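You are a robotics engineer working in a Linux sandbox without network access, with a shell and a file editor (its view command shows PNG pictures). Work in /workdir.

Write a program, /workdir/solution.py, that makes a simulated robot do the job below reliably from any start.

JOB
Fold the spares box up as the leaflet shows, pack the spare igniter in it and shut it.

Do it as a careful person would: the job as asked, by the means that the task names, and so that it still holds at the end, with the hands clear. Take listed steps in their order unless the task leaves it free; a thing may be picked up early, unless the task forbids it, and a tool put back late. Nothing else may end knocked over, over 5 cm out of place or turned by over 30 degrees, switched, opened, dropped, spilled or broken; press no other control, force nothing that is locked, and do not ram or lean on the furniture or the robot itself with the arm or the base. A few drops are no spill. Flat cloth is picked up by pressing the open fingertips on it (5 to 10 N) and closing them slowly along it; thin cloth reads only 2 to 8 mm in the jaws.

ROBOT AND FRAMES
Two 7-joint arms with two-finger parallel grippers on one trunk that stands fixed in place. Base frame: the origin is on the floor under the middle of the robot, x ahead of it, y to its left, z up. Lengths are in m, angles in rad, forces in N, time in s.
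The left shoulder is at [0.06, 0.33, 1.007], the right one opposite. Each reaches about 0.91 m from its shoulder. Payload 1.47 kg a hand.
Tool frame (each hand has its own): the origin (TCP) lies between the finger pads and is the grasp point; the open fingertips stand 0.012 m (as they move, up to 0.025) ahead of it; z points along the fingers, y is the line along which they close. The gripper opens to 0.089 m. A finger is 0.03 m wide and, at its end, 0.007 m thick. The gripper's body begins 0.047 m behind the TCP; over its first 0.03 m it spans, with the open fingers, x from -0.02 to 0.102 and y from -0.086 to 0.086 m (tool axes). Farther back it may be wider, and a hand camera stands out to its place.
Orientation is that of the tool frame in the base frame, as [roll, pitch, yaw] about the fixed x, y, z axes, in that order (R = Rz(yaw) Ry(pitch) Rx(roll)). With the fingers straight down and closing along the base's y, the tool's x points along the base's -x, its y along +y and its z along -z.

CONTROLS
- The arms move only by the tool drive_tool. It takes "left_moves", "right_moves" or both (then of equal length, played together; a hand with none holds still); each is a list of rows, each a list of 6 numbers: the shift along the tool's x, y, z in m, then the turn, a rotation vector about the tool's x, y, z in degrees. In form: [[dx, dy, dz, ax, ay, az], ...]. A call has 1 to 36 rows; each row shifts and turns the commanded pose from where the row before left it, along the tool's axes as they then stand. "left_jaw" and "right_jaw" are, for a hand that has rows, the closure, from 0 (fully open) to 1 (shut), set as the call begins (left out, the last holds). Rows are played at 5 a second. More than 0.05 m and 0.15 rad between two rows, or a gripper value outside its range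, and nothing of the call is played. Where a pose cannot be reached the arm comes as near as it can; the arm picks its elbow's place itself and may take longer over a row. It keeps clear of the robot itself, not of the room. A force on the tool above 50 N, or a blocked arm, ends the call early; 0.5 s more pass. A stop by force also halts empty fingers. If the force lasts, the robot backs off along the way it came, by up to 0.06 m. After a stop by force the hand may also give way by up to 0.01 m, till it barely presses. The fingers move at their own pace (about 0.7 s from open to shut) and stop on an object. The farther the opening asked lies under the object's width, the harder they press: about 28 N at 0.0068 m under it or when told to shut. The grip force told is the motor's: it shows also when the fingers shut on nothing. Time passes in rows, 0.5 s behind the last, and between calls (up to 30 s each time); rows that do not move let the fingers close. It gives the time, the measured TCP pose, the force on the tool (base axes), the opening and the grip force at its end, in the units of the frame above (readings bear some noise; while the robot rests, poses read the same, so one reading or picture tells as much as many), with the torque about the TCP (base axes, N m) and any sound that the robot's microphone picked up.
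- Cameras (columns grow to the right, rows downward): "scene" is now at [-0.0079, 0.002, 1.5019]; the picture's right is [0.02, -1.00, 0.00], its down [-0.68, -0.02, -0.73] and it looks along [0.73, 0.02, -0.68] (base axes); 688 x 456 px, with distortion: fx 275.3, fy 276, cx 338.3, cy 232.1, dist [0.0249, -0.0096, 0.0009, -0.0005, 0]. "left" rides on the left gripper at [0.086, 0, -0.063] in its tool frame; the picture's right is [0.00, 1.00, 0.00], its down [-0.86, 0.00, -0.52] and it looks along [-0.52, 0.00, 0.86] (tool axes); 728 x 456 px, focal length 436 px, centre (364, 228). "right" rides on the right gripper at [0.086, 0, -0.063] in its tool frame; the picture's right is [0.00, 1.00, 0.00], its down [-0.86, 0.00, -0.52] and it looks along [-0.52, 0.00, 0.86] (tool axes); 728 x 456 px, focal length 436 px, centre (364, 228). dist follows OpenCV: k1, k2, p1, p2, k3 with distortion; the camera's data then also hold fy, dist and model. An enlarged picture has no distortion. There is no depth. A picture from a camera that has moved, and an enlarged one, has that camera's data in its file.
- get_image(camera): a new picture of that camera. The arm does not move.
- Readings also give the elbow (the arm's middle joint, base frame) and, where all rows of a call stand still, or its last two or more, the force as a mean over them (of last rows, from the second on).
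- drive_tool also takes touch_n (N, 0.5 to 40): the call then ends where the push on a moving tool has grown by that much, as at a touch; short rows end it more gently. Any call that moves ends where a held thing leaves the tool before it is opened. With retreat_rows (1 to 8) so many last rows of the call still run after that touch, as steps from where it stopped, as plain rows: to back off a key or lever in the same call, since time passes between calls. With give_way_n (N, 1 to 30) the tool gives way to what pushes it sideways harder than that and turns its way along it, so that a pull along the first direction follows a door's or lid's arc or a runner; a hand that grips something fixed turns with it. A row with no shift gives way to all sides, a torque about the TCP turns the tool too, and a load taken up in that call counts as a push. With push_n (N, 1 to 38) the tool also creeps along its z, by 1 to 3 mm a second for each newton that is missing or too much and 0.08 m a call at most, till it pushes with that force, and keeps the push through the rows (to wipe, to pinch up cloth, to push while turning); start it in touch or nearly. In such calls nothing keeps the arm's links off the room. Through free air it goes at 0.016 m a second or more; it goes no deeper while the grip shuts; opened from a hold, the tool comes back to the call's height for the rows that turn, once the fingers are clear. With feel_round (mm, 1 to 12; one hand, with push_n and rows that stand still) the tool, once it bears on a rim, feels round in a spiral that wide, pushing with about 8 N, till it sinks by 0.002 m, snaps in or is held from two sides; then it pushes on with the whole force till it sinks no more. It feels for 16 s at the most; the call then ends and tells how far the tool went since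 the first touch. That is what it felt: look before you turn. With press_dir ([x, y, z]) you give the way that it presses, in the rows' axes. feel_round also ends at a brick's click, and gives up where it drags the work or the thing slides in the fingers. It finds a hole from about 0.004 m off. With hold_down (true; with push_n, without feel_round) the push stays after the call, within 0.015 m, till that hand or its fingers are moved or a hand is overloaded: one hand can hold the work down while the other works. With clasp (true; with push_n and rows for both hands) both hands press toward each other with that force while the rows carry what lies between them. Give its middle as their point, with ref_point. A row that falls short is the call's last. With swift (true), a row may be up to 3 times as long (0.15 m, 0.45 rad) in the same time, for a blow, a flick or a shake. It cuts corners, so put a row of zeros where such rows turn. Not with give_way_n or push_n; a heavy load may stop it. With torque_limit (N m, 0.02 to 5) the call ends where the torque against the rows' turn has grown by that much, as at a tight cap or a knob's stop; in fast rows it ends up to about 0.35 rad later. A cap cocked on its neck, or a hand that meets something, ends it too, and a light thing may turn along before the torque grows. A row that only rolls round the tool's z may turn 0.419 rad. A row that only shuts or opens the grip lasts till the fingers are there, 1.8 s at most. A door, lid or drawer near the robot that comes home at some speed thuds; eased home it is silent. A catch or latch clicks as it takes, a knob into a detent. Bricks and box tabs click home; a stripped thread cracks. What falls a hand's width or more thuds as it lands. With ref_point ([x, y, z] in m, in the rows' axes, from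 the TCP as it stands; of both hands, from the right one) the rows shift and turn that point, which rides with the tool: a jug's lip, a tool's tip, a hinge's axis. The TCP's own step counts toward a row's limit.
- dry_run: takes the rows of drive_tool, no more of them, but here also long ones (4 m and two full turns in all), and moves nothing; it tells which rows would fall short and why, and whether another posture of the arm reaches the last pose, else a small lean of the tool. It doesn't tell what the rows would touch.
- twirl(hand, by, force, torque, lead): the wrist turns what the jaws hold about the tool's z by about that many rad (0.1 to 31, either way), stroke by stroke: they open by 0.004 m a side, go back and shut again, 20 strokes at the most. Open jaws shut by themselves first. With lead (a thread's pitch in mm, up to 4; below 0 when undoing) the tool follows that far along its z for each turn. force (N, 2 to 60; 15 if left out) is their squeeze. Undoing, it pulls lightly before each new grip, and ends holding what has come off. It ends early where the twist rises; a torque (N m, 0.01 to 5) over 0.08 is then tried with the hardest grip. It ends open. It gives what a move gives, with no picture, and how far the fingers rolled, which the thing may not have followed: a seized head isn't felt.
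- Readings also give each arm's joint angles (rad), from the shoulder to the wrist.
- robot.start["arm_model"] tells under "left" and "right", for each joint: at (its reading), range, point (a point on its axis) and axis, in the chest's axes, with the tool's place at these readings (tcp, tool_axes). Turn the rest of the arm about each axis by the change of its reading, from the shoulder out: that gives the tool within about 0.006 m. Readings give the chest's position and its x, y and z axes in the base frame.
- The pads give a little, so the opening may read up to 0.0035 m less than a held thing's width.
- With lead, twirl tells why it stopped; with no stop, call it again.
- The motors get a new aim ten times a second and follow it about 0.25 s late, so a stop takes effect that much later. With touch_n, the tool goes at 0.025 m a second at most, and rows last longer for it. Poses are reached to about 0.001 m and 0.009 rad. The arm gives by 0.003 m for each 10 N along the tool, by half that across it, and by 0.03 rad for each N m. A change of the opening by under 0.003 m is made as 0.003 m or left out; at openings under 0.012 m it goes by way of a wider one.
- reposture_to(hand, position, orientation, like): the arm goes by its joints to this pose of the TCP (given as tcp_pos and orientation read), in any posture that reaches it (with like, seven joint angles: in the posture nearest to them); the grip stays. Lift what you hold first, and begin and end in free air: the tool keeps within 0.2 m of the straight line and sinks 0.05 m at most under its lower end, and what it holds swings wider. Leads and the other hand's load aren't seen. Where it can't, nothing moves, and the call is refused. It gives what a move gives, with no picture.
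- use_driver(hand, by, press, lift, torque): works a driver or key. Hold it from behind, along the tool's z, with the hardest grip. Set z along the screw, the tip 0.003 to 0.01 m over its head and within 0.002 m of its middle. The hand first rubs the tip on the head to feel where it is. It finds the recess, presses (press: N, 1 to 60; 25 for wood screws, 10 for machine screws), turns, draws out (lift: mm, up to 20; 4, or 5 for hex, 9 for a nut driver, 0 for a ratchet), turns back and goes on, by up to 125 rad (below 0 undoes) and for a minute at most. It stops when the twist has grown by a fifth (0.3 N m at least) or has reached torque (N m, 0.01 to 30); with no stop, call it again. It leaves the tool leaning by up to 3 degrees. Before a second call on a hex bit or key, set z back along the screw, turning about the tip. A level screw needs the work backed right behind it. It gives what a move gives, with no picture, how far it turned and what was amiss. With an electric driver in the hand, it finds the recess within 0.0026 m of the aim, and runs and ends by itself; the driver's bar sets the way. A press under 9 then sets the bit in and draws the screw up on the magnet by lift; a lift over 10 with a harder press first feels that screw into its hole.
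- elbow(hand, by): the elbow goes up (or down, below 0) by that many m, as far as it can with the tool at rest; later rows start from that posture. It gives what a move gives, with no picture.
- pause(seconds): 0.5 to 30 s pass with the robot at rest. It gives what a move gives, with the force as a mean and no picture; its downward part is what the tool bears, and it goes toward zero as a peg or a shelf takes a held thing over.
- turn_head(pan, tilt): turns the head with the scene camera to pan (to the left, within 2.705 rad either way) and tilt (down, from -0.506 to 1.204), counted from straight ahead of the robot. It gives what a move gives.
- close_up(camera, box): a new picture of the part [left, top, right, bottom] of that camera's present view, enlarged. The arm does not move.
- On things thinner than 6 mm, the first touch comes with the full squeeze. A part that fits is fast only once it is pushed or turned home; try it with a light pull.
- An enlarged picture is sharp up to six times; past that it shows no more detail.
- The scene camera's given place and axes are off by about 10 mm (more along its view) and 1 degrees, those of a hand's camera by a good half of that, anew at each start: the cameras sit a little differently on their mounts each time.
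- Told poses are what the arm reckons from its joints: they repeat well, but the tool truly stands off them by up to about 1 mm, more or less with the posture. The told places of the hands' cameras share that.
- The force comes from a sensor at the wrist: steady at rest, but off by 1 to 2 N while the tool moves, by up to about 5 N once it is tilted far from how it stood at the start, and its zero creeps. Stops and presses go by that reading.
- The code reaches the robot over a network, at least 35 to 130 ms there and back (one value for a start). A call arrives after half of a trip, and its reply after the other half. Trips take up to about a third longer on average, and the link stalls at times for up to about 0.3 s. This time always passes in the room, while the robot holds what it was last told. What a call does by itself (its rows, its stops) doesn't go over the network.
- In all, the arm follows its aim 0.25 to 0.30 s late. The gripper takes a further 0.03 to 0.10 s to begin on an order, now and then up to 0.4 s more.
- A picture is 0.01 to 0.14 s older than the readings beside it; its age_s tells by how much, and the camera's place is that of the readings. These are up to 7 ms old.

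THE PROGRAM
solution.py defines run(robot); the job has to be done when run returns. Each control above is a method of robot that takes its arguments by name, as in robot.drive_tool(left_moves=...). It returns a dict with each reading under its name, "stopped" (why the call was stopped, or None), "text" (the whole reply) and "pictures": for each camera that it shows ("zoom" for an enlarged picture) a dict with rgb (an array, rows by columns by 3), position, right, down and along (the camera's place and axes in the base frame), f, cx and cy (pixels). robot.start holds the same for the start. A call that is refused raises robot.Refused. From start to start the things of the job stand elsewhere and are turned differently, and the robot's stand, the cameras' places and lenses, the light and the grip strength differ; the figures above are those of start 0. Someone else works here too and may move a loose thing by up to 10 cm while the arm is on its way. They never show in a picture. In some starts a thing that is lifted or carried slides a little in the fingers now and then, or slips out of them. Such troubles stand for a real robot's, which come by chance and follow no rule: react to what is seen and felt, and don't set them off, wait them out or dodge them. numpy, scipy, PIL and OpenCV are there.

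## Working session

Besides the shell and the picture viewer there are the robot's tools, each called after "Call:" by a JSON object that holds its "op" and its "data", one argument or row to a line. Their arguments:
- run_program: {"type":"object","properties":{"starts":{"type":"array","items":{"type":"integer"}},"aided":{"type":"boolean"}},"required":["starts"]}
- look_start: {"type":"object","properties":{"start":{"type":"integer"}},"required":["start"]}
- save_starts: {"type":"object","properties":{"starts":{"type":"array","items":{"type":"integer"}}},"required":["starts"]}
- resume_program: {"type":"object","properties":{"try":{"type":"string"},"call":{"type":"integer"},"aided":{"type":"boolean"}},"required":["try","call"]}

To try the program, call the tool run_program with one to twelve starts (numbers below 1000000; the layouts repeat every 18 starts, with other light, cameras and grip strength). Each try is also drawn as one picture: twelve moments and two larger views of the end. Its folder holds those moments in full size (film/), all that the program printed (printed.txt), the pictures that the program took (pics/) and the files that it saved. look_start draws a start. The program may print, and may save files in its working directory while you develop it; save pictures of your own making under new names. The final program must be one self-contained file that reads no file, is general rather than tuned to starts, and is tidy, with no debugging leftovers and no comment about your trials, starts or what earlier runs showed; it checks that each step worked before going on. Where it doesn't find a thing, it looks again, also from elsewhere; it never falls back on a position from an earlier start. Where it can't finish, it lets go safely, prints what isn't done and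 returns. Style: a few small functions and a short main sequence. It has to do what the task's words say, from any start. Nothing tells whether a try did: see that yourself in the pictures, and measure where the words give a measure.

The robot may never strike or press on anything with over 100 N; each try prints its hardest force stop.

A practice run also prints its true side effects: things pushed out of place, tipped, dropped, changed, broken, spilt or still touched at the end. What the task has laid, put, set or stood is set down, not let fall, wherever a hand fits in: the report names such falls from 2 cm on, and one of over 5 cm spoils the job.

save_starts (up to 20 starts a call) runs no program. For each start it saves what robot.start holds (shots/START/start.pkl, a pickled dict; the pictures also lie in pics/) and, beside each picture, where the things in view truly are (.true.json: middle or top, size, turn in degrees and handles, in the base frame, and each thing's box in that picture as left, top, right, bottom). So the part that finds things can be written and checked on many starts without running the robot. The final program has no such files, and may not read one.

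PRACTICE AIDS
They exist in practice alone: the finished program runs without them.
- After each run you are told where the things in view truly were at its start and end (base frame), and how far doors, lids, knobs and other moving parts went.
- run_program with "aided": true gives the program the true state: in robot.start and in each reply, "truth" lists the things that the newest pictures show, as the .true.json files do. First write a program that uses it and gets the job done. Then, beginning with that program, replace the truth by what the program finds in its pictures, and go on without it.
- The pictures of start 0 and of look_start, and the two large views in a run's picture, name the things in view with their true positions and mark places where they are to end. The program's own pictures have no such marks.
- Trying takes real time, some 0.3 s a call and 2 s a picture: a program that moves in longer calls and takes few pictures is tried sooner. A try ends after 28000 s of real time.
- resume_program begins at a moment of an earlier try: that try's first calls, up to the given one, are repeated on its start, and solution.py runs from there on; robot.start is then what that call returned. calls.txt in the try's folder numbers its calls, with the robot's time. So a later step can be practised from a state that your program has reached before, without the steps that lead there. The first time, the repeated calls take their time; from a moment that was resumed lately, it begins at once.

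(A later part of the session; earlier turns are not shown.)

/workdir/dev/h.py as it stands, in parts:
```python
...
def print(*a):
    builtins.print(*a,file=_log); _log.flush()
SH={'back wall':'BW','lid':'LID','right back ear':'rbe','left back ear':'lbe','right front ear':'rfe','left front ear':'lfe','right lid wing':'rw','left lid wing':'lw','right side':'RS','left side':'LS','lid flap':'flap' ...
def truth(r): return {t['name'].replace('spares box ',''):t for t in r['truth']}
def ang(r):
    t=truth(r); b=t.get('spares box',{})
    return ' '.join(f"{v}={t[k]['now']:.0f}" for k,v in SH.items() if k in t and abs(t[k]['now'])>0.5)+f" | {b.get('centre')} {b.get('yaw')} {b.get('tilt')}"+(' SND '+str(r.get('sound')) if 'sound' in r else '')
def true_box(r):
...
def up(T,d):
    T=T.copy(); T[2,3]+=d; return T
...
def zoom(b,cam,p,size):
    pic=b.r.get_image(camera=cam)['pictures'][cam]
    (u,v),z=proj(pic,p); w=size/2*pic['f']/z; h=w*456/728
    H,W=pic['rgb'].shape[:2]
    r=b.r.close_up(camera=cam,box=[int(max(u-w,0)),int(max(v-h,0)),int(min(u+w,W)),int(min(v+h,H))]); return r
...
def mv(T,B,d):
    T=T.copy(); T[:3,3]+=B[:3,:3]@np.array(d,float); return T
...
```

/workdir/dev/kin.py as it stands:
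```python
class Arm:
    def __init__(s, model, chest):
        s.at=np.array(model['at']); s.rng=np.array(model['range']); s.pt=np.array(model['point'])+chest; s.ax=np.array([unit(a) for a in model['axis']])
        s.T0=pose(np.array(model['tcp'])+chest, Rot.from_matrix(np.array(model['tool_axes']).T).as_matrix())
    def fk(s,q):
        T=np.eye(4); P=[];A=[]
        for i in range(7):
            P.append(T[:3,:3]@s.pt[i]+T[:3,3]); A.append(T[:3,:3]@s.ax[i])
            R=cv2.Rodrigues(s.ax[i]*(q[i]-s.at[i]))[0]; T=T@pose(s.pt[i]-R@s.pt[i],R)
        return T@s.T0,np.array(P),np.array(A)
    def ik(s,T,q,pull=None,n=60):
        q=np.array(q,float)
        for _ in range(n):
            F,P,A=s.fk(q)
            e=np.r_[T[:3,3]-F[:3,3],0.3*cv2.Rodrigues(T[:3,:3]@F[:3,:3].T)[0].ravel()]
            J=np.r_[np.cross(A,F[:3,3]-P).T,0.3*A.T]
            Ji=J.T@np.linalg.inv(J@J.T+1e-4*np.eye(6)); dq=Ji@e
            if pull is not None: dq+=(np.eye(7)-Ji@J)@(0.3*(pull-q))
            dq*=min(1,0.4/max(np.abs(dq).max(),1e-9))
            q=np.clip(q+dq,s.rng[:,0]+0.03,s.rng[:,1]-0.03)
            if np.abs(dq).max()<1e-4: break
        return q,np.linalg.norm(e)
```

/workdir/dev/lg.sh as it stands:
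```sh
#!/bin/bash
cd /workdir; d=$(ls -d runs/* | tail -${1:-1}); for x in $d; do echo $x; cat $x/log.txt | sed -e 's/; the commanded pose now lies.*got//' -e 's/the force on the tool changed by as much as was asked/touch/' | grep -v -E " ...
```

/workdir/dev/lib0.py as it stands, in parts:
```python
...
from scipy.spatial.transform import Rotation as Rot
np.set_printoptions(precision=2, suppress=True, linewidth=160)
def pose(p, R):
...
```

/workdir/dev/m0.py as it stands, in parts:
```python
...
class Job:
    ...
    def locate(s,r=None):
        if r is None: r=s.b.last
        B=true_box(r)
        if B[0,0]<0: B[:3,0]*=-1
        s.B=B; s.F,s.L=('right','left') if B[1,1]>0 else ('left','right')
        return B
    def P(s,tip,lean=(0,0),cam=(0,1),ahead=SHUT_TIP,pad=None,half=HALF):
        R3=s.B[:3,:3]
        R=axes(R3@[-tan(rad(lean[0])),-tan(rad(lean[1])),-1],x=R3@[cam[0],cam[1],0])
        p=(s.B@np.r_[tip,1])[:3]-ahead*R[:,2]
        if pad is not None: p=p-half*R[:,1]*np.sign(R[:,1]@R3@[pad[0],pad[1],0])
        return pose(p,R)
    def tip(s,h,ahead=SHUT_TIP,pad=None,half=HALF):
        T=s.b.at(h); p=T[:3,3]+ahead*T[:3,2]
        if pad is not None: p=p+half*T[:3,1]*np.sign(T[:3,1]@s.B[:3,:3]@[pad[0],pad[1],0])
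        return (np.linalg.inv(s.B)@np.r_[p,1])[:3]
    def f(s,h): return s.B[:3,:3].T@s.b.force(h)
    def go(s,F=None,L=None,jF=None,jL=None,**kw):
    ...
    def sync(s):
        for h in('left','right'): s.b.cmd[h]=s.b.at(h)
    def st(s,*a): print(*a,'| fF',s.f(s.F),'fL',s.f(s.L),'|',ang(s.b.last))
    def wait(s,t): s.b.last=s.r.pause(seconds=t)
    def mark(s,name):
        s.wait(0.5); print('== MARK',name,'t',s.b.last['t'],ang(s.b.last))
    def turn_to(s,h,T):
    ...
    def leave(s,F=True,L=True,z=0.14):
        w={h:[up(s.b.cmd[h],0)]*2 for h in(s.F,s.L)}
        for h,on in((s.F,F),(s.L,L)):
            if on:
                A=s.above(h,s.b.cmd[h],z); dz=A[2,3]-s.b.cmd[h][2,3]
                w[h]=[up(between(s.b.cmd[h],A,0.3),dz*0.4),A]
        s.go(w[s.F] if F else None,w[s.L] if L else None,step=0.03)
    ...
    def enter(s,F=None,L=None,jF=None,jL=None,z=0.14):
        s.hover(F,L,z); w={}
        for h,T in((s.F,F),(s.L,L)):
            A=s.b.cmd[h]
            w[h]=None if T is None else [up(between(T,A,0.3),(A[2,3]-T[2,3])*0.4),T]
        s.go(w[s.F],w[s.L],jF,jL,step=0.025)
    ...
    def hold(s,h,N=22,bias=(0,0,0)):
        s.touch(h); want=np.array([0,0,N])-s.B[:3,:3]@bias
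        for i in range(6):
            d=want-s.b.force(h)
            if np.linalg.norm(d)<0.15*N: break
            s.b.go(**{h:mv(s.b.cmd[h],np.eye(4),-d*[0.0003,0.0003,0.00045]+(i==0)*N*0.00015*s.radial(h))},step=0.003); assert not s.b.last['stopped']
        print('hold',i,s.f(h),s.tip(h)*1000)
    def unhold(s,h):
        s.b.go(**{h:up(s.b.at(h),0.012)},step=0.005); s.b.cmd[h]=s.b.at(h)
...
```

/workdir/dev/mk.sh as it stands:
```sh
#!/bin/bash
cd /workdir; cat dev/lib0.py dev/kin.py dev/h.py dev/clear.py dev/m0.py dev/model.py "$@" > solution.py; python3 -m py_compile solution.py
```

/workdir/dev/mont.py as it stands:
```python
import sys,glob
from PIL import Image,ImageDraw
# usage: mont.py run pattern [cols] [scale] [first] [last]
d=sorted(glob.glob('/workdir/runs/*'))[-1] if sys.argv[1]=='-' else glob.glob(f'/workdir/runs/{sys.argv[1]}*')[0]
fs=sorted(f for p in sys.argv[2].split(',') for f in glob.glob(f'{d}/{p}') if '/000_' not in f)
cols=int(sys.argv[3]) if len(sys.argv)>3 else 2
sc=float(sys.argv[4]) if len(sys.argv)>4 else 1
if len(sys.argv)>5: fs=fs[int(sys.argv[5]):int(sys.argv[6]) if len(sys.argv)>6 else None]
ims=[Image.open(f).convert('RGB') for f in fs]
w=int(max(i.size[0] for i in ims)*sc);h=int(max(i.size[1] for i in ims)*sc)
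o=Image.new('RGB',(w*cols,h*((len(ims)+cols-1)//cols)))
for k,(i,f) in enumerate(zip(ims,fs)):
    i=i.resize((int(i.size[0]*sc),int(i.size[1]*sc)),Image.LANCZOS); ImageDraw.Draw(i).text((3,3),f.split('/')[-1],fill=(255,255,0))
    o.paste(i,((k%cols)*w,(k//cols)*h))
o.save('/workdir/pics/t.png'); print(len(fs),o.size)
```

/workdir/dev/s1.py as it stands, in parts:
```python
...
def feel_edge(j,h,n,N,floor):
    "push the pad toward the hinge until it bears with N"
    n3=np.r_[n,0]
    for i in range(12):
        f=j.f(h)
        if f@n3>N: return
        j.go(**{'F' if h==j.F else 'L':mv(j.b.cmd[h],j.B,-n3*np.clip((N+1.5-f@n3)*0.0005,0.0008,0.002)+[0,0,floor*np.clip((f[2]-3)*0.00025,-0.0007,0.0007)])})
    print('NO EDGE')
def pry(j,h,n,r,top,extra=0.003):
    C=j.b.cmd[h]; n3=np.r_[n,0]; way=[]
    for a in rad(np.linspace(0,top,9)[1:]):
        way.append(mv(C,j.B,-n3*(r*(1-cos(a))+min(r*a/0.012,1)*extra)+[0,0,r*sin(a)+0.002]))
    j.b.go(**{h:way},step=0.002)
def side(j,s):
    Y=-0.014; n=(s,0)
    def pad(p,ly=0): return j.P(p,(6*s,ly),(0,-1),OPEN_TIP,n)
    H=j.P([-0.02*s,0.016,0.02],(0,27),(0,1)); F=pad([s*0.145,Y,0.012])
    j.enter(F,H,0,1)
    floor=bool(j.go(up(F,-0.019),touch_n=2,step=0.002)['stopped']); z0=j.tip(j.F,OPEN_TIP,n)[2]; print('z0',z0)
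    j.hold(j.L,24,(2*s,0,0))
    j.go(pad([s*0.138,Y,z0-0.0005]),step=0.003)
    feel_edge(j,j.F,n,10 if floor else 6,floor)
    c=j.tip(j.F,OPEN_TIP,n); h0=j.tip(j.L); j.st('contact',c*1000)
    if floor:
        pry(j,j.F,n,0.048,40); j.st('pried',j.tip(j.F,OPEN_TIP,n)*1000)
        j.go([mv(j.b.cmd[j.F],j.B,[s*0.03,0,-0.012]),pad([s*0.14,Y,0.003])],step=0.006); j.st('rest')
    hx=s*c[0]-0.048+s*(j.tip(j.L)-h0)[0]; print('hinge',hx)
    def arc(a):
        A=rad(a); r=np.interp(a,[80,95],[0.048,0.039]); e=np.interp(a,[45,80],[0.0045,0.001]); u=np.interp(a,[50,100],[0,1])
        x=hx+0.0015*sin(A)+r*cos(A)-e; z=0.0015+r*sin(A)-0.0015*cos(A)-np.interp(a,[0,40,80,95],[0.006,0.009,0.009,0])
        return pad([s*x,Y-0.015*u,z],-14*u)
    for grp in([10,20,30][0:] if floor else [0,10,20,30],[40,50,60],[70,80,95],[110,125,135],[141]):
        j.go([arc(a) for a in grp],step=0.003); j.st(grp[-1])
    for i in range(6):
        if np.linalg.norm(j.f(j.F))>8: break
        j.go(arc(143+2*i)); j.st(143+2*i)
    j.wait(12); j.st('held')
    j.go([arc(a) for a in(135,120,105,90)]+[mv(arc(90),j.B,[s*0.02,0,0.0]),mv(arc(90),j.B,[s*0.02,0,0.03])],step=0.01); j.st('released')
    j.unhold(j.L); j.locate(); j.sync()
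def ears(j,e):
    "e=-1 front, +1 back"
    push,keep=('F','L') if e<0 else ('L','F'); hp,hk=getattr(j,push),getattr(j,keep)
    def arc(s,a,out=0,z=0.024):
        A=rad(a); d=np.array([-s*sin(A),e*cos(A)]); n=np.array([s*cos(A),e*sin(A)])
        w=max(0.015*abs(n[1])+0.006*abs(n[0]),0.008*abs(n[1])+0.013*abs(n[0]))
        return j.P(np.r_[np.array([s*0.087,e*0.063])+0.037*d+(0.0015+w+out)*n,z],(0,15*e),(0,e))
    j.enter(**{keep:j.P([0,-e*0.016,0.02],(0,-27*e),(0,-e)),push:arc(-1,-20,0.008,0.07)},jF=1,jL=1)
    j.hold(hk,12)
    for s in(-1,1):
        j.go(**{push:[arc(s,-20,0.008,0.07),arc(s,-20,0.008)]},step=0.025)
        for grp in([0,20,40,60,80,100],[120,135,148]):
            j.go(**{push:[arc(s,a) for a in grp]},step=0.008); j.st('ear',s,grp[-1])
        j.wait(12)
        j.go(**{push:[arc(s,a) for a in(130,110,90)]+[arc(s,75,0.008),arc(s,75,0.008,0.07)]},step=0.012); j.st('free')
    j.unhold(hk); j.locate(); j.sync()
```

```bash
cd /workdir && python3 - <<'EOF'
s=open('dev/s1.py').read()
s=s[:s.index('def ears(')].replace("up(F,-0.019)","up(F,-0.016)")
s+='''def ear(j,s,e):
    "e=-1 front, +1 back"
    push,keep=('F','L') if e<0 else ('L','F'); hp,hk=getattr(j,push),getattr(j,keep)
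    def arc(a,out=0,z=0.024):
        A=rad(a); d=np.array([-s*sin(A),e*cos(A)]); n=np.array([s*cos(A),e*sin(A)])
        w=max(0.015*abs(n[1])+0.006*abs(n[0]),0.008*abs(n[1])+0.013*abs(n[0]))
        return j.P(np.r_[np.array([s*0.0885,e*0.063])+0.037*d+(0.0015+w+out)*n,z],(0,15*e),(0,e))
    K=j.P([s*0.0878,-e*0.018,0.016],(5*s,-20*e),(0,-e))
    j.enter(**{keep:up(K,0.05),push:arc(-20,0.008,0.07),'j'+keep:0.65,'j'+push:1})
    j.go(**{keep:K,push:arc(-20,0.008)},step=0.02)
    j.go(**{'j'+keep:1}); j.st('pinched',j.b.last[hk+'_opening'])
    for grp in([0,20,40],[60,80,100],[120,135,148]):
        j.go(**{push:[arc(a) for a in grp]},step=0.008); j.st('ear',s,grp[-1])
        assert np.linalg.norm(j.f(hp))<8
    j.wait(12)
    j.go(**{push:[arc(a) for a in(130,110,90)]+[arc(75,0.008),arc(75,0.008,0.07)]},step=0.012)
    j.go(**{'j'+keep:0.65}); j.go(**{keep:up(K,0.05)},step=0.02); j.st('free')
    j.locate(); j.sync()
'''
open('dev/s1.py','w').write(s)
EOF
cat > dev/e3.py <<'EOF'
def run(robot):
    j=Job(robot)
    for s in(-1,1):
        for e in(1,-1): ear(j,s,e)
    j.leave(); j.mark('ears')
    zoom(j.b,'scene',j.B[:3,3]+[0,0.04,0],0.55)
EOF
dev/mk.sh dev/s1.py dev/e3.py; grep -n pause runs/022_start8/calls.txt | cut -c1-100
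```

```text
10:10 25.7 s pause
20:20 40.3 s pause
45:45 93.3 s pause
48:48 99.2 s pause
75:75 153.6 s pause
78:78 159.4 s pause
92:92 189.7 s pause
97:97 213.0 s pause
100:100 218.7 s pause
111:111 247.8 s pause
116:116 271.2 s pause
120:120 278.6 s pause
```

Call:
{"op": "resume_program", "data": {
  "try": "022_start8",
  "call": 78,
  "aided": true
}}

```text
start 8: the program ran to its end; ended at 289 s after 56 calls; force stops 0; side effects: none; picture: runs/023_start8/film.png
truly, at the start (base frame, m): spares box middle [0.561, 0.11, 0.741], turned 14.0 degrees; spare igniter middle [0.523, -0.232, 0.756], turned -156.0 degrees; spares box inside top [0.56, 0.111, 0.743], turned 14.0 degrees; spares box back wall middle [0.539, 0.198, 0.741], turned to -0.0 degrees (shut 90.0, open 0.0); spares box left back ear middle [0.432, 0.171, 0.741], turned to 0.0 degrees (shut 90.0, open 0.0); spares box lid middle [0.519, 0.281, 0.741], turned to -0.0 degrees (shut 90.0, open 0.0); spares box left lid wing middle [0.421, 0.26, 0.741], turned to 0.0 degrees (shut 90.0, open 0.0); spares box left side middle [0.453, 0.083, 0.741], turned to 0.0 degrees (shut 90.0, open 0.0); spares box lid flap middle [0.499, 0.36, 0.741], turned to 0.0 degrees (shut 90.0, open 0.0); spares box right back ear middle [0.646, 0.224, 0.741], turned to 0.0 degrees (shut 90.0, open 0.0); spares box right lid wing middle [0.615, 0.308, 0.741], turned to 0.0 degrees (shut 90.0, open 0.0); spares box right side middle [0.668, 0.136, 0.741], turned to 0.0 degrees (shut 90.0, open 0.0); spares box front wall middle [0.582, 0.022, 0.741], turned to -0.0 degrees (shut 90.0, open 0.0); spares box left front ear middle [0.475, -0.006, 0.741], turned to -0.0 degrees (shut 90.0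, open 0.0); spares box wall top middle [0.589, -0.005, 0.741], turned to -0.0 degrees (shut 90.0, open 0.0); spares box inner wall middle [0.595, -0.031, 0.741], turned to 0.0 degrees (shut 90.0, open 0.0)
truly, at the end (base frame, m): spares box middle [0.486, 0.041, 0.742], turned 1.0 degrees; spare igniter middle [0.523, -0.232, 0.756], turned -156.0 degrees; spares box inside top [0.486, 0.042, 0.743], turned 1.0 degrees; spares box right front ear middle [0.546, -0.024, 0.768], turned to 86.3 degrees (shut 90.0, open 0.0); spares box right back ear middle [0.547, 0.106, 0.768], turned to 86.4 degrees (shut 90.0, open 0.0); spares box front wall middle [0.487, -0.05, 0.742], turned to 0.0 degrees (shut 90.0, open 0.0); spares box wall top middle [0.487, -0.077, 0.742], turned to 0.4 degrees (shut 90.0, open 0.0); spares box right lid wing middle [0.584, 0.221, 0.742], turned to 0.2 degrees (shut 90.0, open 0.0); spares box inner wall middle [0.487, -0.104, 0.742], turned to -0.0 degrees (shut 90.0, open 0.0); spares box right side middle [0.574, 0.042, 0.766], turned to 84.9 degrees (shut 90.0, open 0.0); spares box back wall middle [0.485, 0.132, 0.742], turned to 0.0 degrees (shut 90.0, open 0.0); spares box left front ear middle [0.426, -0.025, 0.769], turned to 85.2 degrees (shut 90.0, open 0.0); spares box lid middle [0.484, 0.217, 0.742], turned to -0.0 degrees (shut 90.0, open 0.0); spares box left back ear middle [0.423, 0.105, 0.768], turned to 86.9 degrees (shut 90.0, open 0.0); spares box left side middle [0.397, 0.04, 0.766], turned to 83.6 degrees (shut 90.0, open 0.0); spares box lid flap middle [0.483, 0.298, 0.742], turned to 0.1 degrees (shut 90.0, open 0.0)
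truly, parts that move: spares box back wall turns from 90 (shut) to 0 (open) degrees: -0 at the start, -0.1 to 0.1 on the way, 0 at the end; spares box left back ear turns from 90 (shut) to 0 (open) degrees: 0 at the start, -11.4 to 146.6 on the way, 86.9 at the end; spares box lid turns from 90 (shut) to 0 (open) degrees: -0 at the start, -0.1 to -0 on the way, -0 at the end; spares box left lid wing turns from 90 (shut) to 0 (open) degrees: 0 at the start, 0 to 0.1 on the way, 0.1 at the end; spares box left side turns from 90 (shut) to 0 (open) degrees: 0 at the start, 0 to 140 on the way, 83.6 at the end; spares box lid flap turns from 90 (shut) to 0 (open) degrees: 0 at the start, 0 to 0.2 on the way, 0.1 at the end; spares box right back ear turns from 90 (shut) to 0 (open) degrees: 0 at the start, -16.8 to 145.1 on the way, 86.4 at the end; spares box right lid wing turns from 90 (shut) to 0 (open) degrees: 0 at the start, 0 to 0.2 on the way, 0.2 at the end
```

```bash
cd /workdir && dev/lg.sh | cut -c1-200 | grep -v ': touch$'
```

```text
runs/023_start8
pinched 0.0027 | fF [-0.3 -0.6 -0.1] fL [0.6 0.1 0.4] | rbe=-5 lbe=-1 rfe=-5 lfe=-1 RS=84 LS=85 | [0.487, 0.041, 0.742] 0.0 0
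ear -1 40 | fF [ 0.59 -1.4   0.1 ] fL [0.01 1.   0.2 ] | rbe=-5 lbe=36 rfe=-5 lfe=-1 RS=84 LS=85 | [0.487, 0.04, 0.742] 0.0 0
ear -1 100 | fF [ 0.29 -1.    0.1 ] fL [-0.19  1.3   0.2 ] | rbe=-5 lbe=99 lfe=-1 RS=84 LS=85 | [0.487, 0.04, 0.742] 0.0 0
ear -1 148 | fF [-0.31 -0.8   0.  ] fL [0.71 0.79 0.4 ] | rbe=-5 lbe=147 rfe=-5 lfe=-1 RS=84 LS=85 | [0.487, 0.041, 0.742] 0.0 0
free | fF [ 0.1 -0.5  0.1] fL [0.  0.3 0.5] | rbe=-5 lbe=87 lfe=-1 RS=84 LS=84 | [0.487, 0.041, 0.741] 0.0 0
pinched 0.0027 | fF [-0.  -0.4  0. ] fL [0.2 0.5 0.7] | rbe=-5 lbe=87 rfe=-5 lfe=-1 RS=84 LS=85 | [0.486, 0.041, 0.742] 0.0 0
ear -1 40 | fF [-1.11 -0.69  0.2 ] fL [0.91 0.89 0.6 ] | rbe=-5 lbe=87 rfe=-5 lfe=36 RS=84 LS=85 | [0.486, 0.042, 0.742] 1.0 0
ear -1 100 | fF [-0.01 -1.    0.2 ] fL [0.31 1.1  0.5 ] | rbe=-5 lbe=87 rfe=-5 lfe=97 RS=84 LS=85 | [0.486, 0.042, 0.742] 1.0 0
ear -1 148 | fF [ 0.39 -1.   -0.1 ] fL [0.21 1.1  0.4 ] | rbe=-5 lbe=87 rfe=-5 lfe=143 RS=84 LS=85 | [0.486, 0.041, 0.742] 0.0 0
free | fF [ 0.2 -0.4 -0.4] fL [0.71 0.89 0.4 ] | rbe=-5 lbe=87 rfe=-5 lfe=85 RS=84 LS=84 | [0.486, 0.041, 0.742] 0.0 0
pinched 0.0027 | fF [-0.1 -0.4 -0.3] fL [0.2 0.5 0.4] | rbe=-5 lbe=87 rfe=-5 lfe=85 RS=85 LS=84 | [0.486, 0.041, 0.742] 0.0 0
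ear 1 40 | fF [-1.11 -0.89 -0.1 ] fL [1.31 0.79 0.1 ] | rbe=38 lbe=87 rfe=-5 lfe=85 RS=85 LS=84 | [0.485, 0.04, 0.742] 1.0 0
ear 1 100 | fF [-0.01 -1.3   0.  ] fL [0.61 1.19 0.5 ] | rbe=100 lbe=87 rfe=-5 lfe=85 RS=85 LS=84 | [0.486, 0.041, 0.742] 0.0 0
ear 1 148 | fF [ 0.29 -1.4  -0.1 ] fL [0.21 1.   0.3 ] | rbe=145 lbe=87 rfe=-5 lfe=85 RS=85 LS=84 | [0.486, 0.041, 0.742] 0.0 0
free | fF [-0.  -0.4 -0.5] fL [0.3 0.5 0.2] | rbe=86 lbe=87 rfe=-5 lfe=85 RS=85 LS=84 | [0.486, 0.041, 0.741] 0.0 0
pinched 0.0027 | fF [ 0.3 -0.5  0.1] fL [0.1 0.3 0. ] | rbe=86 lbe=87 rfe=-5 lfe=85 RS=85 LS=84 | [0.485, 0.041, 0.741] 0.0 0
ear 1 40 | fF [ 1.2 -0.4  0.2] fL [-1.3  1.   0.5] | rbe=86 lbe=87 rfe=38 lfe=85 RS=85 LS=84 | [0.486, 0.041, 0.741] 0.0 0
ear 1 100 | fF [ 0.1 -1.2  0.2] fL [0.4 1.3 0.2] | rbe=86 lbe=87 rfe=98 lfe=85 RS=85 LS=84 | [0.486, 0.041, 0.742] 0.0 0
ear 1 148 | fF [-0.2 -0.9 -0.3] fL [0.6 0.8 0.1] | rbe=86 lbe=87 rfe=145 lfe=85 RS=85 LS=84 | [0.486, 0.041, 0.742] 0.0 0
free | fF [ 0.2 -0.4 -0.5] fL [0.3 0.4 0.1] | rbe=86 lbe=87 rfe=86 lfe=85 RS=85 LS=84 | [0.486, 0.041, 0.742] 1.0 0
== MARK ears t 288.8 rbe=86 lbe=87 rfe=86 lfe=85 RS=85 LS=84 | [0.486, 0.041, 0.742] 1.0 0
```

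```bash
cd /workdir && cat > dev/s2.py <<'EOF'
def front_up(j):
    n=(0,-1)
    def pad(p): return j.P(p,(0,-6),(1,0),OPEN_TIP,n)
    H=j.P([0,0.022,0.02],(0,35),(1,0)); F=pad([0,-0.18,0.012])
    j.enter(F,H,0,1)
    j.go(up(F,-0.016),touch_n=2,step=0.002); z0=j.tip(j.F,OPEN_TIP,n)[2]; print('z0',z0)
    j.hold(j.L,22,(0,-2,0))
    j.go(pad([0,-0.171,z0-0.0005]),step=0.003)
    feel_edge(j,j.F,n,8,True)
    c=j.tip(j.F,OPEN_TIP,n); h0=j.tip(j.L); j.st('contact',c*1000)
    pry(j,j.F,n,0.1,32,0.004); j.st('pried',j.tip(j.F,OPEN_TIP,n)*1000)
    j.go([mv(j.b.cmd[j.F],j.B,[0,-0.035,-0.015]),pad([0,-0.176,0.003])],step=0.006); j.st('rest')
    hy=c[1]+0.101+(j.tip(j.L)-h0)[1]; print('hinge',hy)
    def arc(a):
        A=rad(a); r=0.101; e=np.interp(a,[0,30,60],[0.004,0.007,0.007])
        return pad([0,hy-0.0015*sin(A)-r*cos(A)+e,0.0015+r*sin(A)-np.interp(a,[0,20,60],[0.008,0.012,0.02])])
    for grp in([6,13,20],[30,40],[50,60],[70,80]):
        j.go([arc(a) for a in grp],step=0.004); j.st(grp[-1])
    j.go([arc(a) for a in(60,45)]+[pad([0,-0.19,0.06])],step=0.015); j.st('rest')
    zoom(j.b,'scene',j.B[:3,3]+[0,-0.04,0.03],0.4)
    return hy
def jaw_for(w): return float(np.clip(1-w/0.094,0,1))
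def tip_at(w): return np.interp(w,[0,0.03,0.05,0.07,0.089],[0.025,0.025,0.023,0.019,0.012])
def roll_over(j,hy):
    def inner(y,z,w,l): return j.P([0,y,z],(0,-l),(1,0),tip_at(w),(0,1),w/2)
    w=0.05
    j.go(inner(-0.19,0.1,w,15),step=0.03); j.go(jF=jaw_for(w)); print('opening',j.b.last[j.F+'_opening'])
    j.go(inner(-0.185,0.045,w,15),step=0.02)
    way=[inner(hy-0.085*cos(a)-0.012,0.085*sin(a),w,15) for a in rad([35,50,65,80,90])]
    j.go(way,step=0.008); j.st('up')
    for grp in([75,60],[45,30],[15,0]):
        j.go([inner(hy+0.005+0.038*cos(rad(a))-0.012*sin(rad(a)),0.0515+0.038*sin(rad(a)),w,15) for a in grp],step=0.006); j.st('over',grp[-1])
    zoom(j.b,'scene',j.B[:3,3]+[0,-0.04,0.03],0.4)
    for a in(15,30,45,60,70,80):
        A=rad(a); y=hy+0.006+0.036*cos(A)+0.0015*sin(A); z=0.05-0.036*sin(A)+0.0015*cos(A); l=np.interp(a,[0,45],[15,0])
        w=(y-hy+0.0025)/cos(rad(l))
        j.go(inner(y,z,w,l),jF=jaw_for(w),step=0.006); j.st('down',a,round(w,4),j.b.last[j.F+'_opening'],j.b.last[j.F+'_grasp_force'])
    j.go(j.P([0,hy+0.003,0.012],(0,0),(1,0)),jF=1); j.go(jF=1); j.st('squeezed',j.b.last[j.F+'_opening'],j.b.last[j.F+'_grasp_force']); print(j.b.last['text'][-300:])
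    j.go(jF=0.65); j.st('opened')
    j.go(up(j.b.cmd[j.F],0.07),step=0.02); j.unhold(j.L); j.st('free'); j.locate(); j.sync()
EOF
cat > dev/e3.py <<'EOF'
def run(robot):
    j=Job(robot)
    hy=front_up(j); roll_over(j,hy)
    j.leave(); j.mark('front')
    zoom(j.b,'scene',j.B[:3,3]+[0,0.0,0.02],0.4)
EOF
dev/mk.sh dev/s1.py dev/s2.py dev/e3.py; tail -4 runs/023_start8/calls.txt | cut -c1-100
```

```text
131 287.7 s drive_tool
132 288.8 s pause
133 288.8 s get_image
134 288.9 s close_up
```

Call:
{"op": "resume_program", "data": {
  "try": "023_start8",
  "call": 132,
  "aided": true
}}

```text
start 8: the program ran to its end; ended at 364 s after 48 calls; force stops 0; side effects: none; picture: runs/024_start8/film.png
truly, at the start (base frame, m): spares box middle [0.561, 0.11, 0.741], turned 14.0 degrees; spare igniter middle [0.523, -0.232, 0.756], turned -156.0 degrees; spares box inside top [0.56, 0.111, 0.743], turned 14.0 degrees; spares box back wall middle [0.539, 0.198, 0.741], turned to -0.0 degrees (shut 90.0, open 0.0); spares box left back ear middle [0.432, 0.171, 0.741], turned to 0.0 degrees (shut 90.0, open 0.0); spares box lid middle [0.519, 0.281, 0.741], turned to -0.0 degrees (shut 90.0, open 0.0); spares box left lid wing middle [0.421, 0.26, 0.741], turned to 0.0 degrees (shut 90.0, open 0.0); spares box left side middle [0.453, 0.083, 0.741], turned to 0.0 degrees (shut 90.0, open 0.0); spares box lid flap middle [0.499, 0.36, 0.741], turned to 0.0 degrees (shut 90.0, open 0.0); spares box right back ear middle [0.646, 0.224, 0.741], turned to 0.0 degrees (shut 90.0, open 0.0); spares box right lid wing middle [0.615, 0.308, 0.741], turned to 0.0 degrees (shut 90.0, open 0.0); spares box right side middle [0.668, 0.136, 0.741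], turned to 0.0 degrees (shut 90.0, open 0.0); spares box front wall middle [0.582, 0.022, 0.741], turned to -0.0 degrees (shut 90.0, open 0.0); spares box left front ear middle [0.475, -0.006, 0.741], turned to -0.0 degrees (shut 90.0, open 0.0); spares box wall top middle [0.589, -0.005, 0.741], turned to -0.0 degrees (shut 90.0, open 0.0); spares box inner wall middle [0.595, -0.031, 0.741], turned to 0.0 degrees (shut 90.0, open 0.0)
truly, at the end (base frame, m): spares box middle [0.486, 0.031, 0.742], turned 0.0 degrees; spare igniter middle [0.523, -0.232, 0.756], turned -156.0 degrees; spares box inside top [0.486, 0.033, 0.743], turned 0.0 degrees; spares box inner wall middle [0.487, -0.045, 0.801], turned to 32.0 degrees (shut 90.0, open 0.0); spares box wall top middle [0.487, -0.064, 0.782], turned to 56.5 degrees (shut 90.0, open 0.0); spares box front wall middle [0.487, -0.051, 0.76], turned to 51.3 degrees (shut 90.0, open 0.0); spares box left front ear middle [0.426, -0.035, 0.769], turned to 85.3 degrees (shut 90.0, open 0.0); spares box right front ear middle [0.546, -0.034, 0.768], turned to 86.3 degrees (shut 90.0, open 0.0); spares box right back ear middle [0.547, 0.097, 0.768], turned to 86.1 degrees (shut 90.0, open 0.0); spares box left back ear middle [0.423, 0.095, 0.768], turned to 86.7 degrees (shut 90.0, open 0.0); spares box back wall middle [0.485, 0.122, 0.741], turned to -0.0 degrees (shut 90.0, open 0.0); spares box lid middle [0.485, 0.207, 0.742], turned to 0.1 degrees (shut 90.0, open 0.0); spares box left side middle [0.397, 0.03, 0.766], turned to 83.8 degrees (shut 90.0, open 0.0); spares box right side middle [0.575, 0.032, 0.766], turned to 85.2 degrees (shut 90.0, open 0.0); spares box right lid wing middle [0.585, 0.211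, 0.742], turned to 0.2 degrees (shut 90.0, open 0.0); spares box left lid wing middle [0.385, 0.209, 0.742], turned to 0.1 degrees (shut 90.0, open 0.0)
truly, parts that move: spares box back wall turns from 90 (shut) to 0 (open) degrees: -0 at the start, -0.1 to 0.1 on the way, -0 at the end; spares box left back ear turns from 90 (shut) to 0 (open) degrees: 0 at the start, -1.1 to 146.6 on the way, 86.7 at the end; spares box lid turns from 90 (shut) to 0 (open) degrees: -0 at the start, -0.1 to 0.1 on the way, 0.1 at the end; spares box left lid wing turns from 90 (shut) to 0 (open) degrees: 0 at the start, 0 to 0.1 on the way, 0.1 at the end; spares box left side turns from 90 (shut) to 0 (open) degrees: 0 at the start, 0 to 90.6 on the way, 83.8 at the end; spares box lid flap turns from 90 (shut) to 0 (open) degrees: 0 at the start, 0 to 0.1 on the way, 0.1 at the end; spares box right back ear turns from 90 (shut) to 0 (open) degrees: 0 at the start, -5.4 to 145.1 on the way, 86.1 at the end; spares box right lid wing turns from 90 (shut) to 0 (open) degrees: 0 at the start, 0 to 0.2 on the way, 0.2 at the end
```

```bash
cd /workdir && dev/lg.sh | cut -c1-200 | grep -v ': touch$'; python3 dev/mont.py - 'pics/*zoom*.png' 3 0.7
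```

```text
runs/024_start8
z0 0.0010443840191649567
hold 3 [-2.68  2.02 22.7 ] [-0.18 22.05  3.21]
contact [  -0.54 -166.53    0.66] | fF [-1.18 -8.79  3.5 ] fL [-2.38  1.92 22.9 ] | rbe=86 lbe=87 rfe=86 lfe=85 RS=85 LS=84 | [0.486, 0.041, 0.741] 1.0 0
pried [  -0.51 -146.28   54.53] | fF [-0.45 -6.3   2.  ] fL [-1.97  3.02 22.7 ] | rbe=86 lbe=87 rfe=86 lfe=85 RS=85 LS=84 FW=19 WT=16 IW=14 | [0.486, 0.042, 0.741] 0.0 0
rest | fF [ 0.   0.2 -0.1] fL [-2.18  2.72 22.9 ] | rbe=86 lbe=87 rfe=86 lfe=85 RS=85 LS=84 FW=3 IW=-1 | [0.486, 0.042, 0.741] 0.0 0
hinge -0.06462737560283663
20 | fF [ -1.3  -11.09   2.  ] fL [-1.97  3.42 22.5 ] | rbe=86 lbe=87 rfe=86 lfe=85 RS=85 LS=84 FW=7 WT=9 IW=6 | [0.486, 0.042, 0.741] 0.0 0
40 | fF [-1.24 -5.19  2.6 ] fL [-1.87  3.42 22.8 ] | rbe=86 lbe=87 rfe=86 lfe=85 RS=85 LS=84 FW=8 WT=39 IW=15 | [0.486, 0.042, 0.741] 1.0 0
60 | fF [ 0.58 -2.51  0.3 ] fL [-1.67  3.41 22.5 ] | rbe=86 lbe=87 rfe=86 lfe=85 RS=85 LS=84 FW=20 WT=59 IW=14 | [0.486, 0.042, 0.741] 1.0 0
80 | fF [ 1.38 -2.01  0.9 ] fL [-1.77  3.02 22.7 ] | rbe=86 lbe=87 rfe=86 lfe=85 RS=85 LS=84 FW=44 WT=64 IW=10 | [0.486, 0.042, 0.741] 1.0 0
rest | fF [ 0.1  0.1 -0.3] fL [-1.67  3.11 22.4 ] | rbe=86 lbe=87 rfe=86 lfe=85 RS=85 LS=84 FW=18 WT=33 IW=1 | [0.487, 0.042, 0.741] 1.0 0
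opening 0.0476
up | fF [ 0.39 -1.5   0.  ] fL [-1.47  3.01 22.4 ] | rbe=86 lbe=87 rfe=86 lfe=85 RS=85 LS=84 FW=54 WT=55 IW=6 | [0.487, 0.042, 0.741] 1.0 0
over 60 | fF [-0.01 -1.5   0.2 ] fL [-1.58  2.91 22.7 ] | rbe=86 lbe=87 rfe=86 lfe=86 RS=85 LS=83 FW=68 WT=58 IW=7 | [0.487, 0.042, 0.741] 1.0 0
over 30 | fF [-0.01 -0.6   2.  ] fL [-1.57  3.31 22.7 ] | rbe=86 lbe=87 rfe=88 lfe=88 RS=85 LS=83 FW=80 WT=66 IW=9 | [0.487, 0.042, 0.741] 1.0 0
over 0 | fF [-0.21 -0.8   2.6 ] fL [-1.07  3.11 22.1 ] | rbe=86 lbe=87 rfe=94 lfe=96 RS=87 LS=87 FW=88 WT=80 IW=12 | [0.487, 0.042, 0.741] 1.0 0
down 15 0.0443 0.042 2.1 | fF [-1.82 -2.08  5.9 ] fL [-0.88  2.91 21.8 ] | rbe=86 lbe=87 rfe=96 lfe=96 RS=89 LS=89 FW=91 WT=84 IW=16 | [0.487, 0.042, 0.741] 1.0 0
STOP stopped in row 2 (right hand): the held thing left the tool; the commanded pose is now the measured one
down 30 0.0406 0.0388 1.3 | fF [-0.51 -0.6   3.1 ] fL [-0.39  0.7   4.2 ] | rbe=86 lbe=87 rfe=94 lfe=93 RS=91 LS=90 FW=91 WT=98 IW=14 | [0.487, 0.042, 0.741] 0.0 0
STOP stopped in row 2 (right hand): the held thing left the tool; the commanded pose is now the measured one
down 45 0.035 0.034 1.9 | fF [ 0.3 -0.2  2.2] fL [0.21 0.6  1.4 ] | rbe=86 lbe=87 rfe=93 lfe=93 RS=91 LS=91 FW=91 WT=98 IW=29 | [0.487, 0.042, 0.741] 1.0 0
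STOP stopped in row 2 (right hand): the held thing left the tool; the commanded pose is now the measured one
down 60 0.0278 0.0264 3.2 | fF [0.8  0.29 0.7 ] fL [0.5 0.1 0.9] | rbe=86 lbe=87 rfe=92 lfe=92 RS=91 LS=91 FW=91 WT=98 IW=47 | [0.487, 0.043, 0.741] 1.0 0
down 70 0.0222 0.0212 2.5 | fF [0.81 1.09 6.8 ] fL [0.5 0.2 1. ] | rbe=86 lbe=87 rfe=91 lfe=91 RS=91 LS=91 FW=90 WT=98 IW=57 | [0.487, 0.044, 0.741] 1.0 0
down 80 0.0162 0.0204 12.2 | fF [0.72 2.89 9.8 ] fL [0.2 0.2 0.7] | rbe=86 lbe=87 rfe=90 lfe=90 RS=90 LS=90 FW=90 WT=98 IW=60 | [0.487, 0.043, 0.741] 1.0 0
squeezed 0.0196 20.9 | fF [-1.37  3.81 13.3 ] fL [ 0.4 -0.   0.6] | rbe=86 lbe=87 rfe=90 lfe=90 RS=90 LS=90 FW=89 WT=97 IW=62 | [0.487, 0.043, 0.741] 1.0 0
 [0.651, 0.45, -0.021, 2.007, 0.03, 0.668, 0.595]
right joints allow a turn about the tool's z of: [3.142, -4.363]
opened | fF [0.22 1.8  2.  ] fL [ 0.6  -0.01  0.8 ] | rbe=86 lbe=87 rfe=90 lfe=90 RS=90 LS=90 FW=88 WT=95 IW=50 | [0.487, 0.043, 0.741] 1.0 0
free | fF [ 0.4  0.5 -0.3] fL [0.  0.  0.4] | rbe=86 lbe=87 rfe=86 lfe=85 RS=85 LS=84 FW=51 WT=56 IW=32 | [0.486, 0.031, 0.742] 0.0 0
== MARK front t 363.6 rbe=86 lbe=87 rfe=86 lfe=85 RS=85 LS=84 FW=51 WT=56 IW=32 | [0.486, 0.031, 0.742] 0.0 0
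3 (1443, 316)
```

```bash
cd /workdir && python3 - <<'EOF'
s=open('dev/s2.py').read()
s=s.replace("pry(j,j.F,n,0.1,32,0.004)","pry(j,j.F,n,0.055,55,0.005)").replace("[0,-0.035,-0.015]","[0,-0.042,-0.015]")
s=s.replace("    zoom(j.b,'scene',j.B[:3,3]+[0,-0.04,0.03],0.4)\n","")
s=s[:s.index("    for a in(15,30,45,60,70,80)")]
s+='''    for a in(25,45,62):
        A=rad(a); y=hy+0.006+0.038*cos(A)+0.0015*sin(A); z=0.05-0.038*sin(A)+0.0015*cos(A); l=np.interp(a,[0,45],[15,0])
        w=(y-hy+0.0035)/cos(rad(l))
        j.go(inner(y,z,w,l),step=0.006); j.go(jF=jaw_for(w+0.0015)); j.st('down',a,round(w,4),j.b.last[j.F+'_opening'],j.b.last[j.F+'_grasp_force'])
    j.mark('presqueeze')
    def st(w): j.st(w,j.b.last[j.F+'_opening'],j.b.last[j.F+'_grasp_force'],j.tip(j.F)*1000)
    S=j.P([0,hy+0.009,0.015],(0,0),(1,0))
    j.go(S); j.go(jF=1); st('squeezed')
    for i in range(6):
        if j.b.last[j.F+'_opening']<0.011: break
        j.go(mv(j.b.cmd[j.F],j.B,-(j.f(j.F)-[0,0,-6])*0.0004)); st('pull')
    print(j.b.last['text'][-300:])
    j.go(jF=0.65); j.st('opened')
    j.go(up(j.b.cmd[j.F],0.07),step=0.02); j.unhold(j.L); j.st('free'); j.locate(); j.sync()
'''
open('dev/s2.py','w').write(s)
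s=open('dev/h.py').read()
s=s.replace("return ' '.join(f\"{v}={t[k]['now']:.0f}\" for k,v in SH.items() if k in t and abs(t[k]['now'])>0.5)","now={v:round(t[k]['now']) for k,v in SH.items() if k in t}; ch={v:a for v,a in now.items() if abs(a-PREV.get(v,0))>1 or full}; PREV.update(ch)\n    return ' '.join(f'{v}={a}' for v,a in ch.items())").replace("def ang(r):","PREV={}\ndef ang(r,full=False):")
open('dev/h.py','w').write(s)
s=open('dev/m0.py').read()
s=s.replace("s.b.last['t'],ang(s.b.last))","s.b.last['t'],ang(s.b.last,True))")
open('dev/m0.py','w').write(s)
EOF
sed -i 's/precision=2/precision=1/' dev/lib0.py; dev/mk.sh dev/s1.py dev/s2.py dev/e3.py
```

```text
(no output)
```

Call:
{"op": "resume_program", "data": {
  "try": "023_start8",
  "call": 132,
  "aided": true
}}

```text
start 8: the program ran to its end; ended at 368 s after 51 calls; force stops 1, the hardest at 51 N; side effects: none; picture: runs/025_start8/film.png
truly, at the start (base frame, m): spares box middle [0.561, 0.11, 0.741], turned 14.0 degrees; spare igniter middle [0.523, -0.232, 0.756], turned -156.0 degrees; spares box inside top [0.56, 0.111, 0.743], turned 14.0 degrees; spares box back wall middle [0.539, 0.198, 0.741], turned to -0.0 degrees (shut 90.0, open 0.0); spares box left back ear middle [0.432, 0.171, 0.741], turned to 0.0 degrees (shut 90.0, open 0.0); spares box lid middle [0.519, 0.281, 0.741], turned to -0.0 degrees (shut 90.0, open 0.0); spares box left lid wing middle [0.421, 0.26, 0.741], turned to 0.0 degrees (shut 90.0, open 0.0); spares box left side middle [0.453, 0.083, 0.741], turned to 0.0 degrees (shut 90.0, open 0.0); spares box lid flap middle [0.499, 0.36, 0.741], turned to 0.0 degrees (shut 90.0, open 0.0); spares box right back ear middle [0.646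, 0.224, 0.741], turned to 0.0 degrees (shut 90.0, open 0.0); spares box right lid wing middle [0.615, 0.308, 0.741], turned to 0.0 degrees (shut 90.0, open 0.0); spares box right side middle [0.668, 0.136, 0.741], turned to 0.0 degrees (shut 90.0, open 0.0); spares box front wall middle [0.582, 0.022, 0.741], turned to -0.0 degrees (shut 90.0, open 0.0); spares box left front ear middle [0.475, -0.006, 0.741], turned to -0.0 degrees (shut 90.0, open 0.0); spares box wall top middle [0.589, -0.005, 0.741], turned to -0.0 degrees (shut 90.0, open 0.0); spares box inner wall middle [0.595, -0.031, 0.741], turned to 0.0 degrees (shut 90.0, open 0.0)
truly, at the end (base frame, m): spares box middle [0.494, 0.046, 0.741], turned 1.0 degrees; spare igniter middle [0.523, -0.232, 0.756], turned -156.0 degrees; spares box inside top [0.494, 0.048, 0.743], turned 1.0 degrees; spares box inner wall middle [0.495, -0.028, 0.798], turned to 38.8 degrees (shut 90.0, open 0.0); spares box wall top middle [0.495, -0.049, 0.783], turned to 56.9 degrees (shut 90.0, open 0.0); spares box front wall middle [0.495, -0.035, 0.761], turned to 51.8 degrees (shut 90.0, open 0.0); spares box left front ear middle [0.434, -0.02, 0.769], turned to 85.3 degrees (shut 90.0, open 0.0); spares box right front ear middle [0.554, -0.018, 0.768], turned to 86.3 degrees (shut 90.0, open 0.0); spares box left back ear middle [0.431, 0.11, 0.768], turned to 86.5 degrees (shut 90.0, open 0.0); spares box right back ear middle [0.555, 0.112, 0.768], turned to 85.9 degrees (shut 90.0, open 0.0); spares box back wall middle [0.493, 0.137, 0.741], turned to -0.0 degrees (shut 90.0, open 0.0); spares box lid middle [0.492, 0.223, 0.741], turned to 0.0 degrees (shut 90.0, open 0.0); spares box left side middle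 [0.405, 0.045, 0.766], turned to 83.8 degrees (shut 90.0, open 0.0); spares box right side middle [0.582, 0.047, 0.766], turned to 85.2 degrees (shut 90.0, open 0.0); spares box left lid wing middle [0.392, 0.224, 0.742], turned to 0.1 degrees (shut 90.0, open 0.0); spares box right lid wing middle [0.592, 0.227, 0.742], turned to 0.2 degrees (shut 90.0, open 0.0)
truly, parts that move: spares box back wall turns from 90 (shut) to 0 (open) degrees: -0 at the start, -0 to 0.2 on the way, -0 at the end; spares box left back ear turns from 90 (shut) to 0 (open) degrees: 0 at the start, 0 to 86.9 on the way, 86.5 at the end; spares box lid turns from 90 (shut) to 0 (open) degrees: -0 at the start, -0.1 to -0 on the way, 0 at the end; spares box left lid wing turns from 90 (shut) to 0 (open) degrees: 0 at the start, 0 to 0.1 on the way, 0.1 at the end; spares box left side turns from 90 (shut) to 0 (open) degrees: 0 at the start, 0 to 90.6 on the way, 83.8 at the end; spares box lid flap turns from 90 (shut) to 0 (open) degrees: 0 at the start, 0 to 0.1 on the way, 0.1 at the end; spares box right back ear turns from 90 (shut) to 0 (open) degrees: 0 at the start, 0 to 86.4 on the way, 85.9 at the end; spares box right lid wing turns from 90 (shut) to 0 (open) degrees: 0 at the start, 0 to 0.2 on the way, 0.2 at the end
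```

```bash
cd /workdir && dev/lg.sh | cut -c1-200 | grep -v ': touch$'; python3 dev/mont.py - 'pics/*zoom*.png' 3 1
```

```text
runs/025_start8
z0 0.0008445589030596778
hold 2 [-3.2  2.1 21.8] [ 0.4 22.2  3.3]
contact [  -0.5 -166.5    0.6] | fF [-0.5 -8.8  3.3] fL [-2.9  2.3 21.3] | rbe=86 lbe=87 rfe=86 lfe=85 RS=85 LS=84 | [0.486, 0.041, 0.741] 0.0 0
pried [  -0.2 -135.1   47.6] | fF [ 0.3 -4.5  2.7] fL [-3.   4.4 22.3] | WT=51 IW=15 | [0.487, 0.043, 0.741] 0.0 0
rest | fF [ 0.1  0.1 -0.1] fL [-3.   4.2 22.2] | WT=22 IW=3 | [0.487, 0.043, 0.741] 0.0 0
hinge -0.06399371038904175
20 | fF [-0.2 -0.8 -0.5] fL [-2.7  3.9 21.6] | FW=6 WT=28 IW=5 | [0.487, 0.042, 0.741] 0.0 0
40 | fF [ 0.2 -1.5 -1.4] fL [-2.8  4.1 21.7] | FW=14 WT=41 IW=9 | [0.487, 0.042, 0.741] 0.0 0
60 | fF [ 0.6 -2.5 -0.6] fL [-2.5  3.7 21.3] | FW=30 WT=48 IW=12 | [0.487, 0.042, 0.741] 0.0 0
80 | fF [ 0.9 -1.7  1.2] fL [-2.3  3.9 21.6] | FW=54 | [0.487, 0.042, 0.741] 0.0 0
rest | fF [ 0.3  0.5 -0.3] fL [-2.4  3.7 21.7] | FW=24 WT=25 IW=4 | [0.487, 0.042, 0.741] 0.0 0
opening 0.0476
up | fF [ 0.1 -1.5  0.6] fL [-2.   3.2 21.2] | FW=61 WT=42 IW=9 | [0.487, 0.042, 0.741] 0.0 0
over 60 | fF [ 0.3 -1.5  0.6] fL [-1.7  3.4 21.2] | rfe=88 lfe=87 FW=77 WT=44 | [0.487, 0.042, 0.741] 0.0 0
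over 30 | fF [ 0.6 -0.2  2.4] fL [-1.8  3.5 21. ] | lfe=91 FW=87 WT=53 IW=13 | [0.487, 0.042, 0.741] 0.0 0
over 0 | fF [ 0.2 -1.3  3.2] fL [-1.7  3.5 21. ] | rfe=97 lfe=98 RS=87 LS=86 FW=91 WT=73 IW=15 | [0.487, 0.042, 0.741] 0.0 0
down 25 0.0449 0.0444 0.4 | fF [ 0.9 -0.1  2.9] fL [-1.7  3.4 21. ] | rfe=94 lfe=94 RS=90 LS=90 WT=94 | [0.487, 0.042, 0.741] 0.0 0
   CLEAR 3 mm part 4 way 1
down 45 0.0374 0.0376 1.7 | fF [ 0.1 -0.6  5.1] fL [-1.5  3.2 21. ] | lfe=92 WT=98 IW=28 | [0.487, 0.042, 0.741] 0.0 0
down 62 0.0287 0.0304 3.6 | fF [1.1 1.1 3.7] fL [-1.4  3.2 20.9] | rfe=91 IW=45 | [0.487, 0.042, 0.741] 0.0 0
== MARK presqueeze t 353.1 BW=0 LID=0 rbe=86 lbe=87 rfe=90 lfe=90 rw=0 lw=0 RS=91 LS=91 FW=90 WT=98 IW=46 | [0.487, 0.042, 0.741] 0.0 0
STOP stopped in row 1 (right hand): the held thing left the tool; the commanded pose is now the measured one
squeezed 0.022 22.6 [  0.3 -55.1  17.2] | fF [-0.5 -3.5  3.6] fL [-0.4  1.3  3.7] | IW=61 | [0.487, 0.043, 0.741] 0.0 0
pull 0.022 23.6 [  1.3 -53.7  17.4] | fF [-0.8 -6.   9.6] fL [0.4 2.1 3.5] |  | [0.488, 0.044, 0.741] 1.0 0
pull 0.0216 23.0 [  2.9 -51.6  17.2] | fF [-5.5 -9.7 21.8] fL [1.3 1.8 3.2] |  | [0.489, 0.046, 0.741] 1.0 0
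pull 0.0216 22.6 [  6.3 -44.9  16.8] | fF [-10.9 -12.3  38.5] fL [1.5 1.  3. ] | WT=96 IW=63 | [0.492, 0.053, 0.741] 1.0 0
   CLEAR 3 mm part 4 way 1
STOP stopped in row 1 (right hand): the force on the tool passed its limit at 51 N (the readings are from after the stop); the commanded pose is now the measured one
pull 0.0212 22.2 [  7.7 -44.3  14.5] | fF [ 1.   0.6 -0.1] fL [-0.9 -0.6  4.5] | WT=91 IW=70 | [0.493, 0.054, 0.742] 1.0 0
pull 0.0204 22.6 [  8.3 -43.6  14.4] | fF [ 1.4 -0.1  1.6] fL [-0.5 -0.5  2.1] | WT=89 IW=73 | [0.494, 0.055, 0.741] 1.0 0
pull 0.0204 22.9 [  8.2 -43.5  14.4] | fF [ 0.7 -0.9  7.6] fL [-0.3  0.1  1.6] |  | [0.494, 0.055, 0.741] 1.0 0
.037, 0.665, 0.602]
right joints allow a turn about the tool's z of: [3.142, -4.363]
stops so far: 1, the hardest at 51 N
   CLEAR -1 mm part 4 way 1
opened | fF [ 0.3 -0.9  0.4] fL [1.2 2.2 1.4] | RS=89 LS=89 FW=88 WT=87 IW=62 | [0.494, 0.05, 0.741] 1.0 0
free | fF [ 0.4  0.3 -0.4] fL [0.4 0.1 0.1] | rfe=86 lfe=85 RS=85 LS=84 FW=52 WT=57 IW=39 | [0.494, 0.046, 0.741] 1.0 0
== MARK front t 367.8 BW=0 LID=0 rbe=86 lbe=86 rfe=86 lfe=85 rw=0 lw=0 RS=85 LS=84 FW=52 WT=57 IW=39 | [0.494, 0.046, 0.741] 1.0 0
1 (2064, 452)
```

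```bash
cd /workdir && grep pause runs/025_start8/calls.txt | tail -2; cat > dev/e3.py <<'EOF'
def run(robot):
    j=Job(robot); hy=-0.066
    def st(w): j.st(w,j.b.last[j.F+'_opening'],j.b.last[j.F+'_grasp_force'],j.tip(j.F)*1000)
    def null(h,want,n=3):
        for i in range(n):
            d=j.f(h)-want
            if np.linalg.norm(d)<2.5: break
            j.b.go(**{h:mv(j.b.cmd[h],j.B,np.clip(d*0.00035,-0.004,0.004))})
    st('start')
    j.go(jF=0.76); st('closer'); null(j.F,[0,0,2]); st('null')
    j.go(jF=1); j.go(jF=1); st('squeezed'); null(j.L,[0,0,22],5); null(j.F,[0,0,0]); st('null')
    zoom(j.b,'scene',j.B[:3,3]+[0,-0.05,0.02],0.25)
    for N in(4,8,12,16):
        null(j.F,[0,0,-N],2); st('pull %d'%N); print(j.b.last.get('sound'))
    j.wait(3); st('waited')
    zoom(j.b,'scene',j.B[:3,3]+[0,-0.05,0.02],0.25)
EOF
dev/mk.sh dev/s1.py dev/s2.py dev/e3.py
```

```text
168 353.1 s pause
181 367.8 s pause
```

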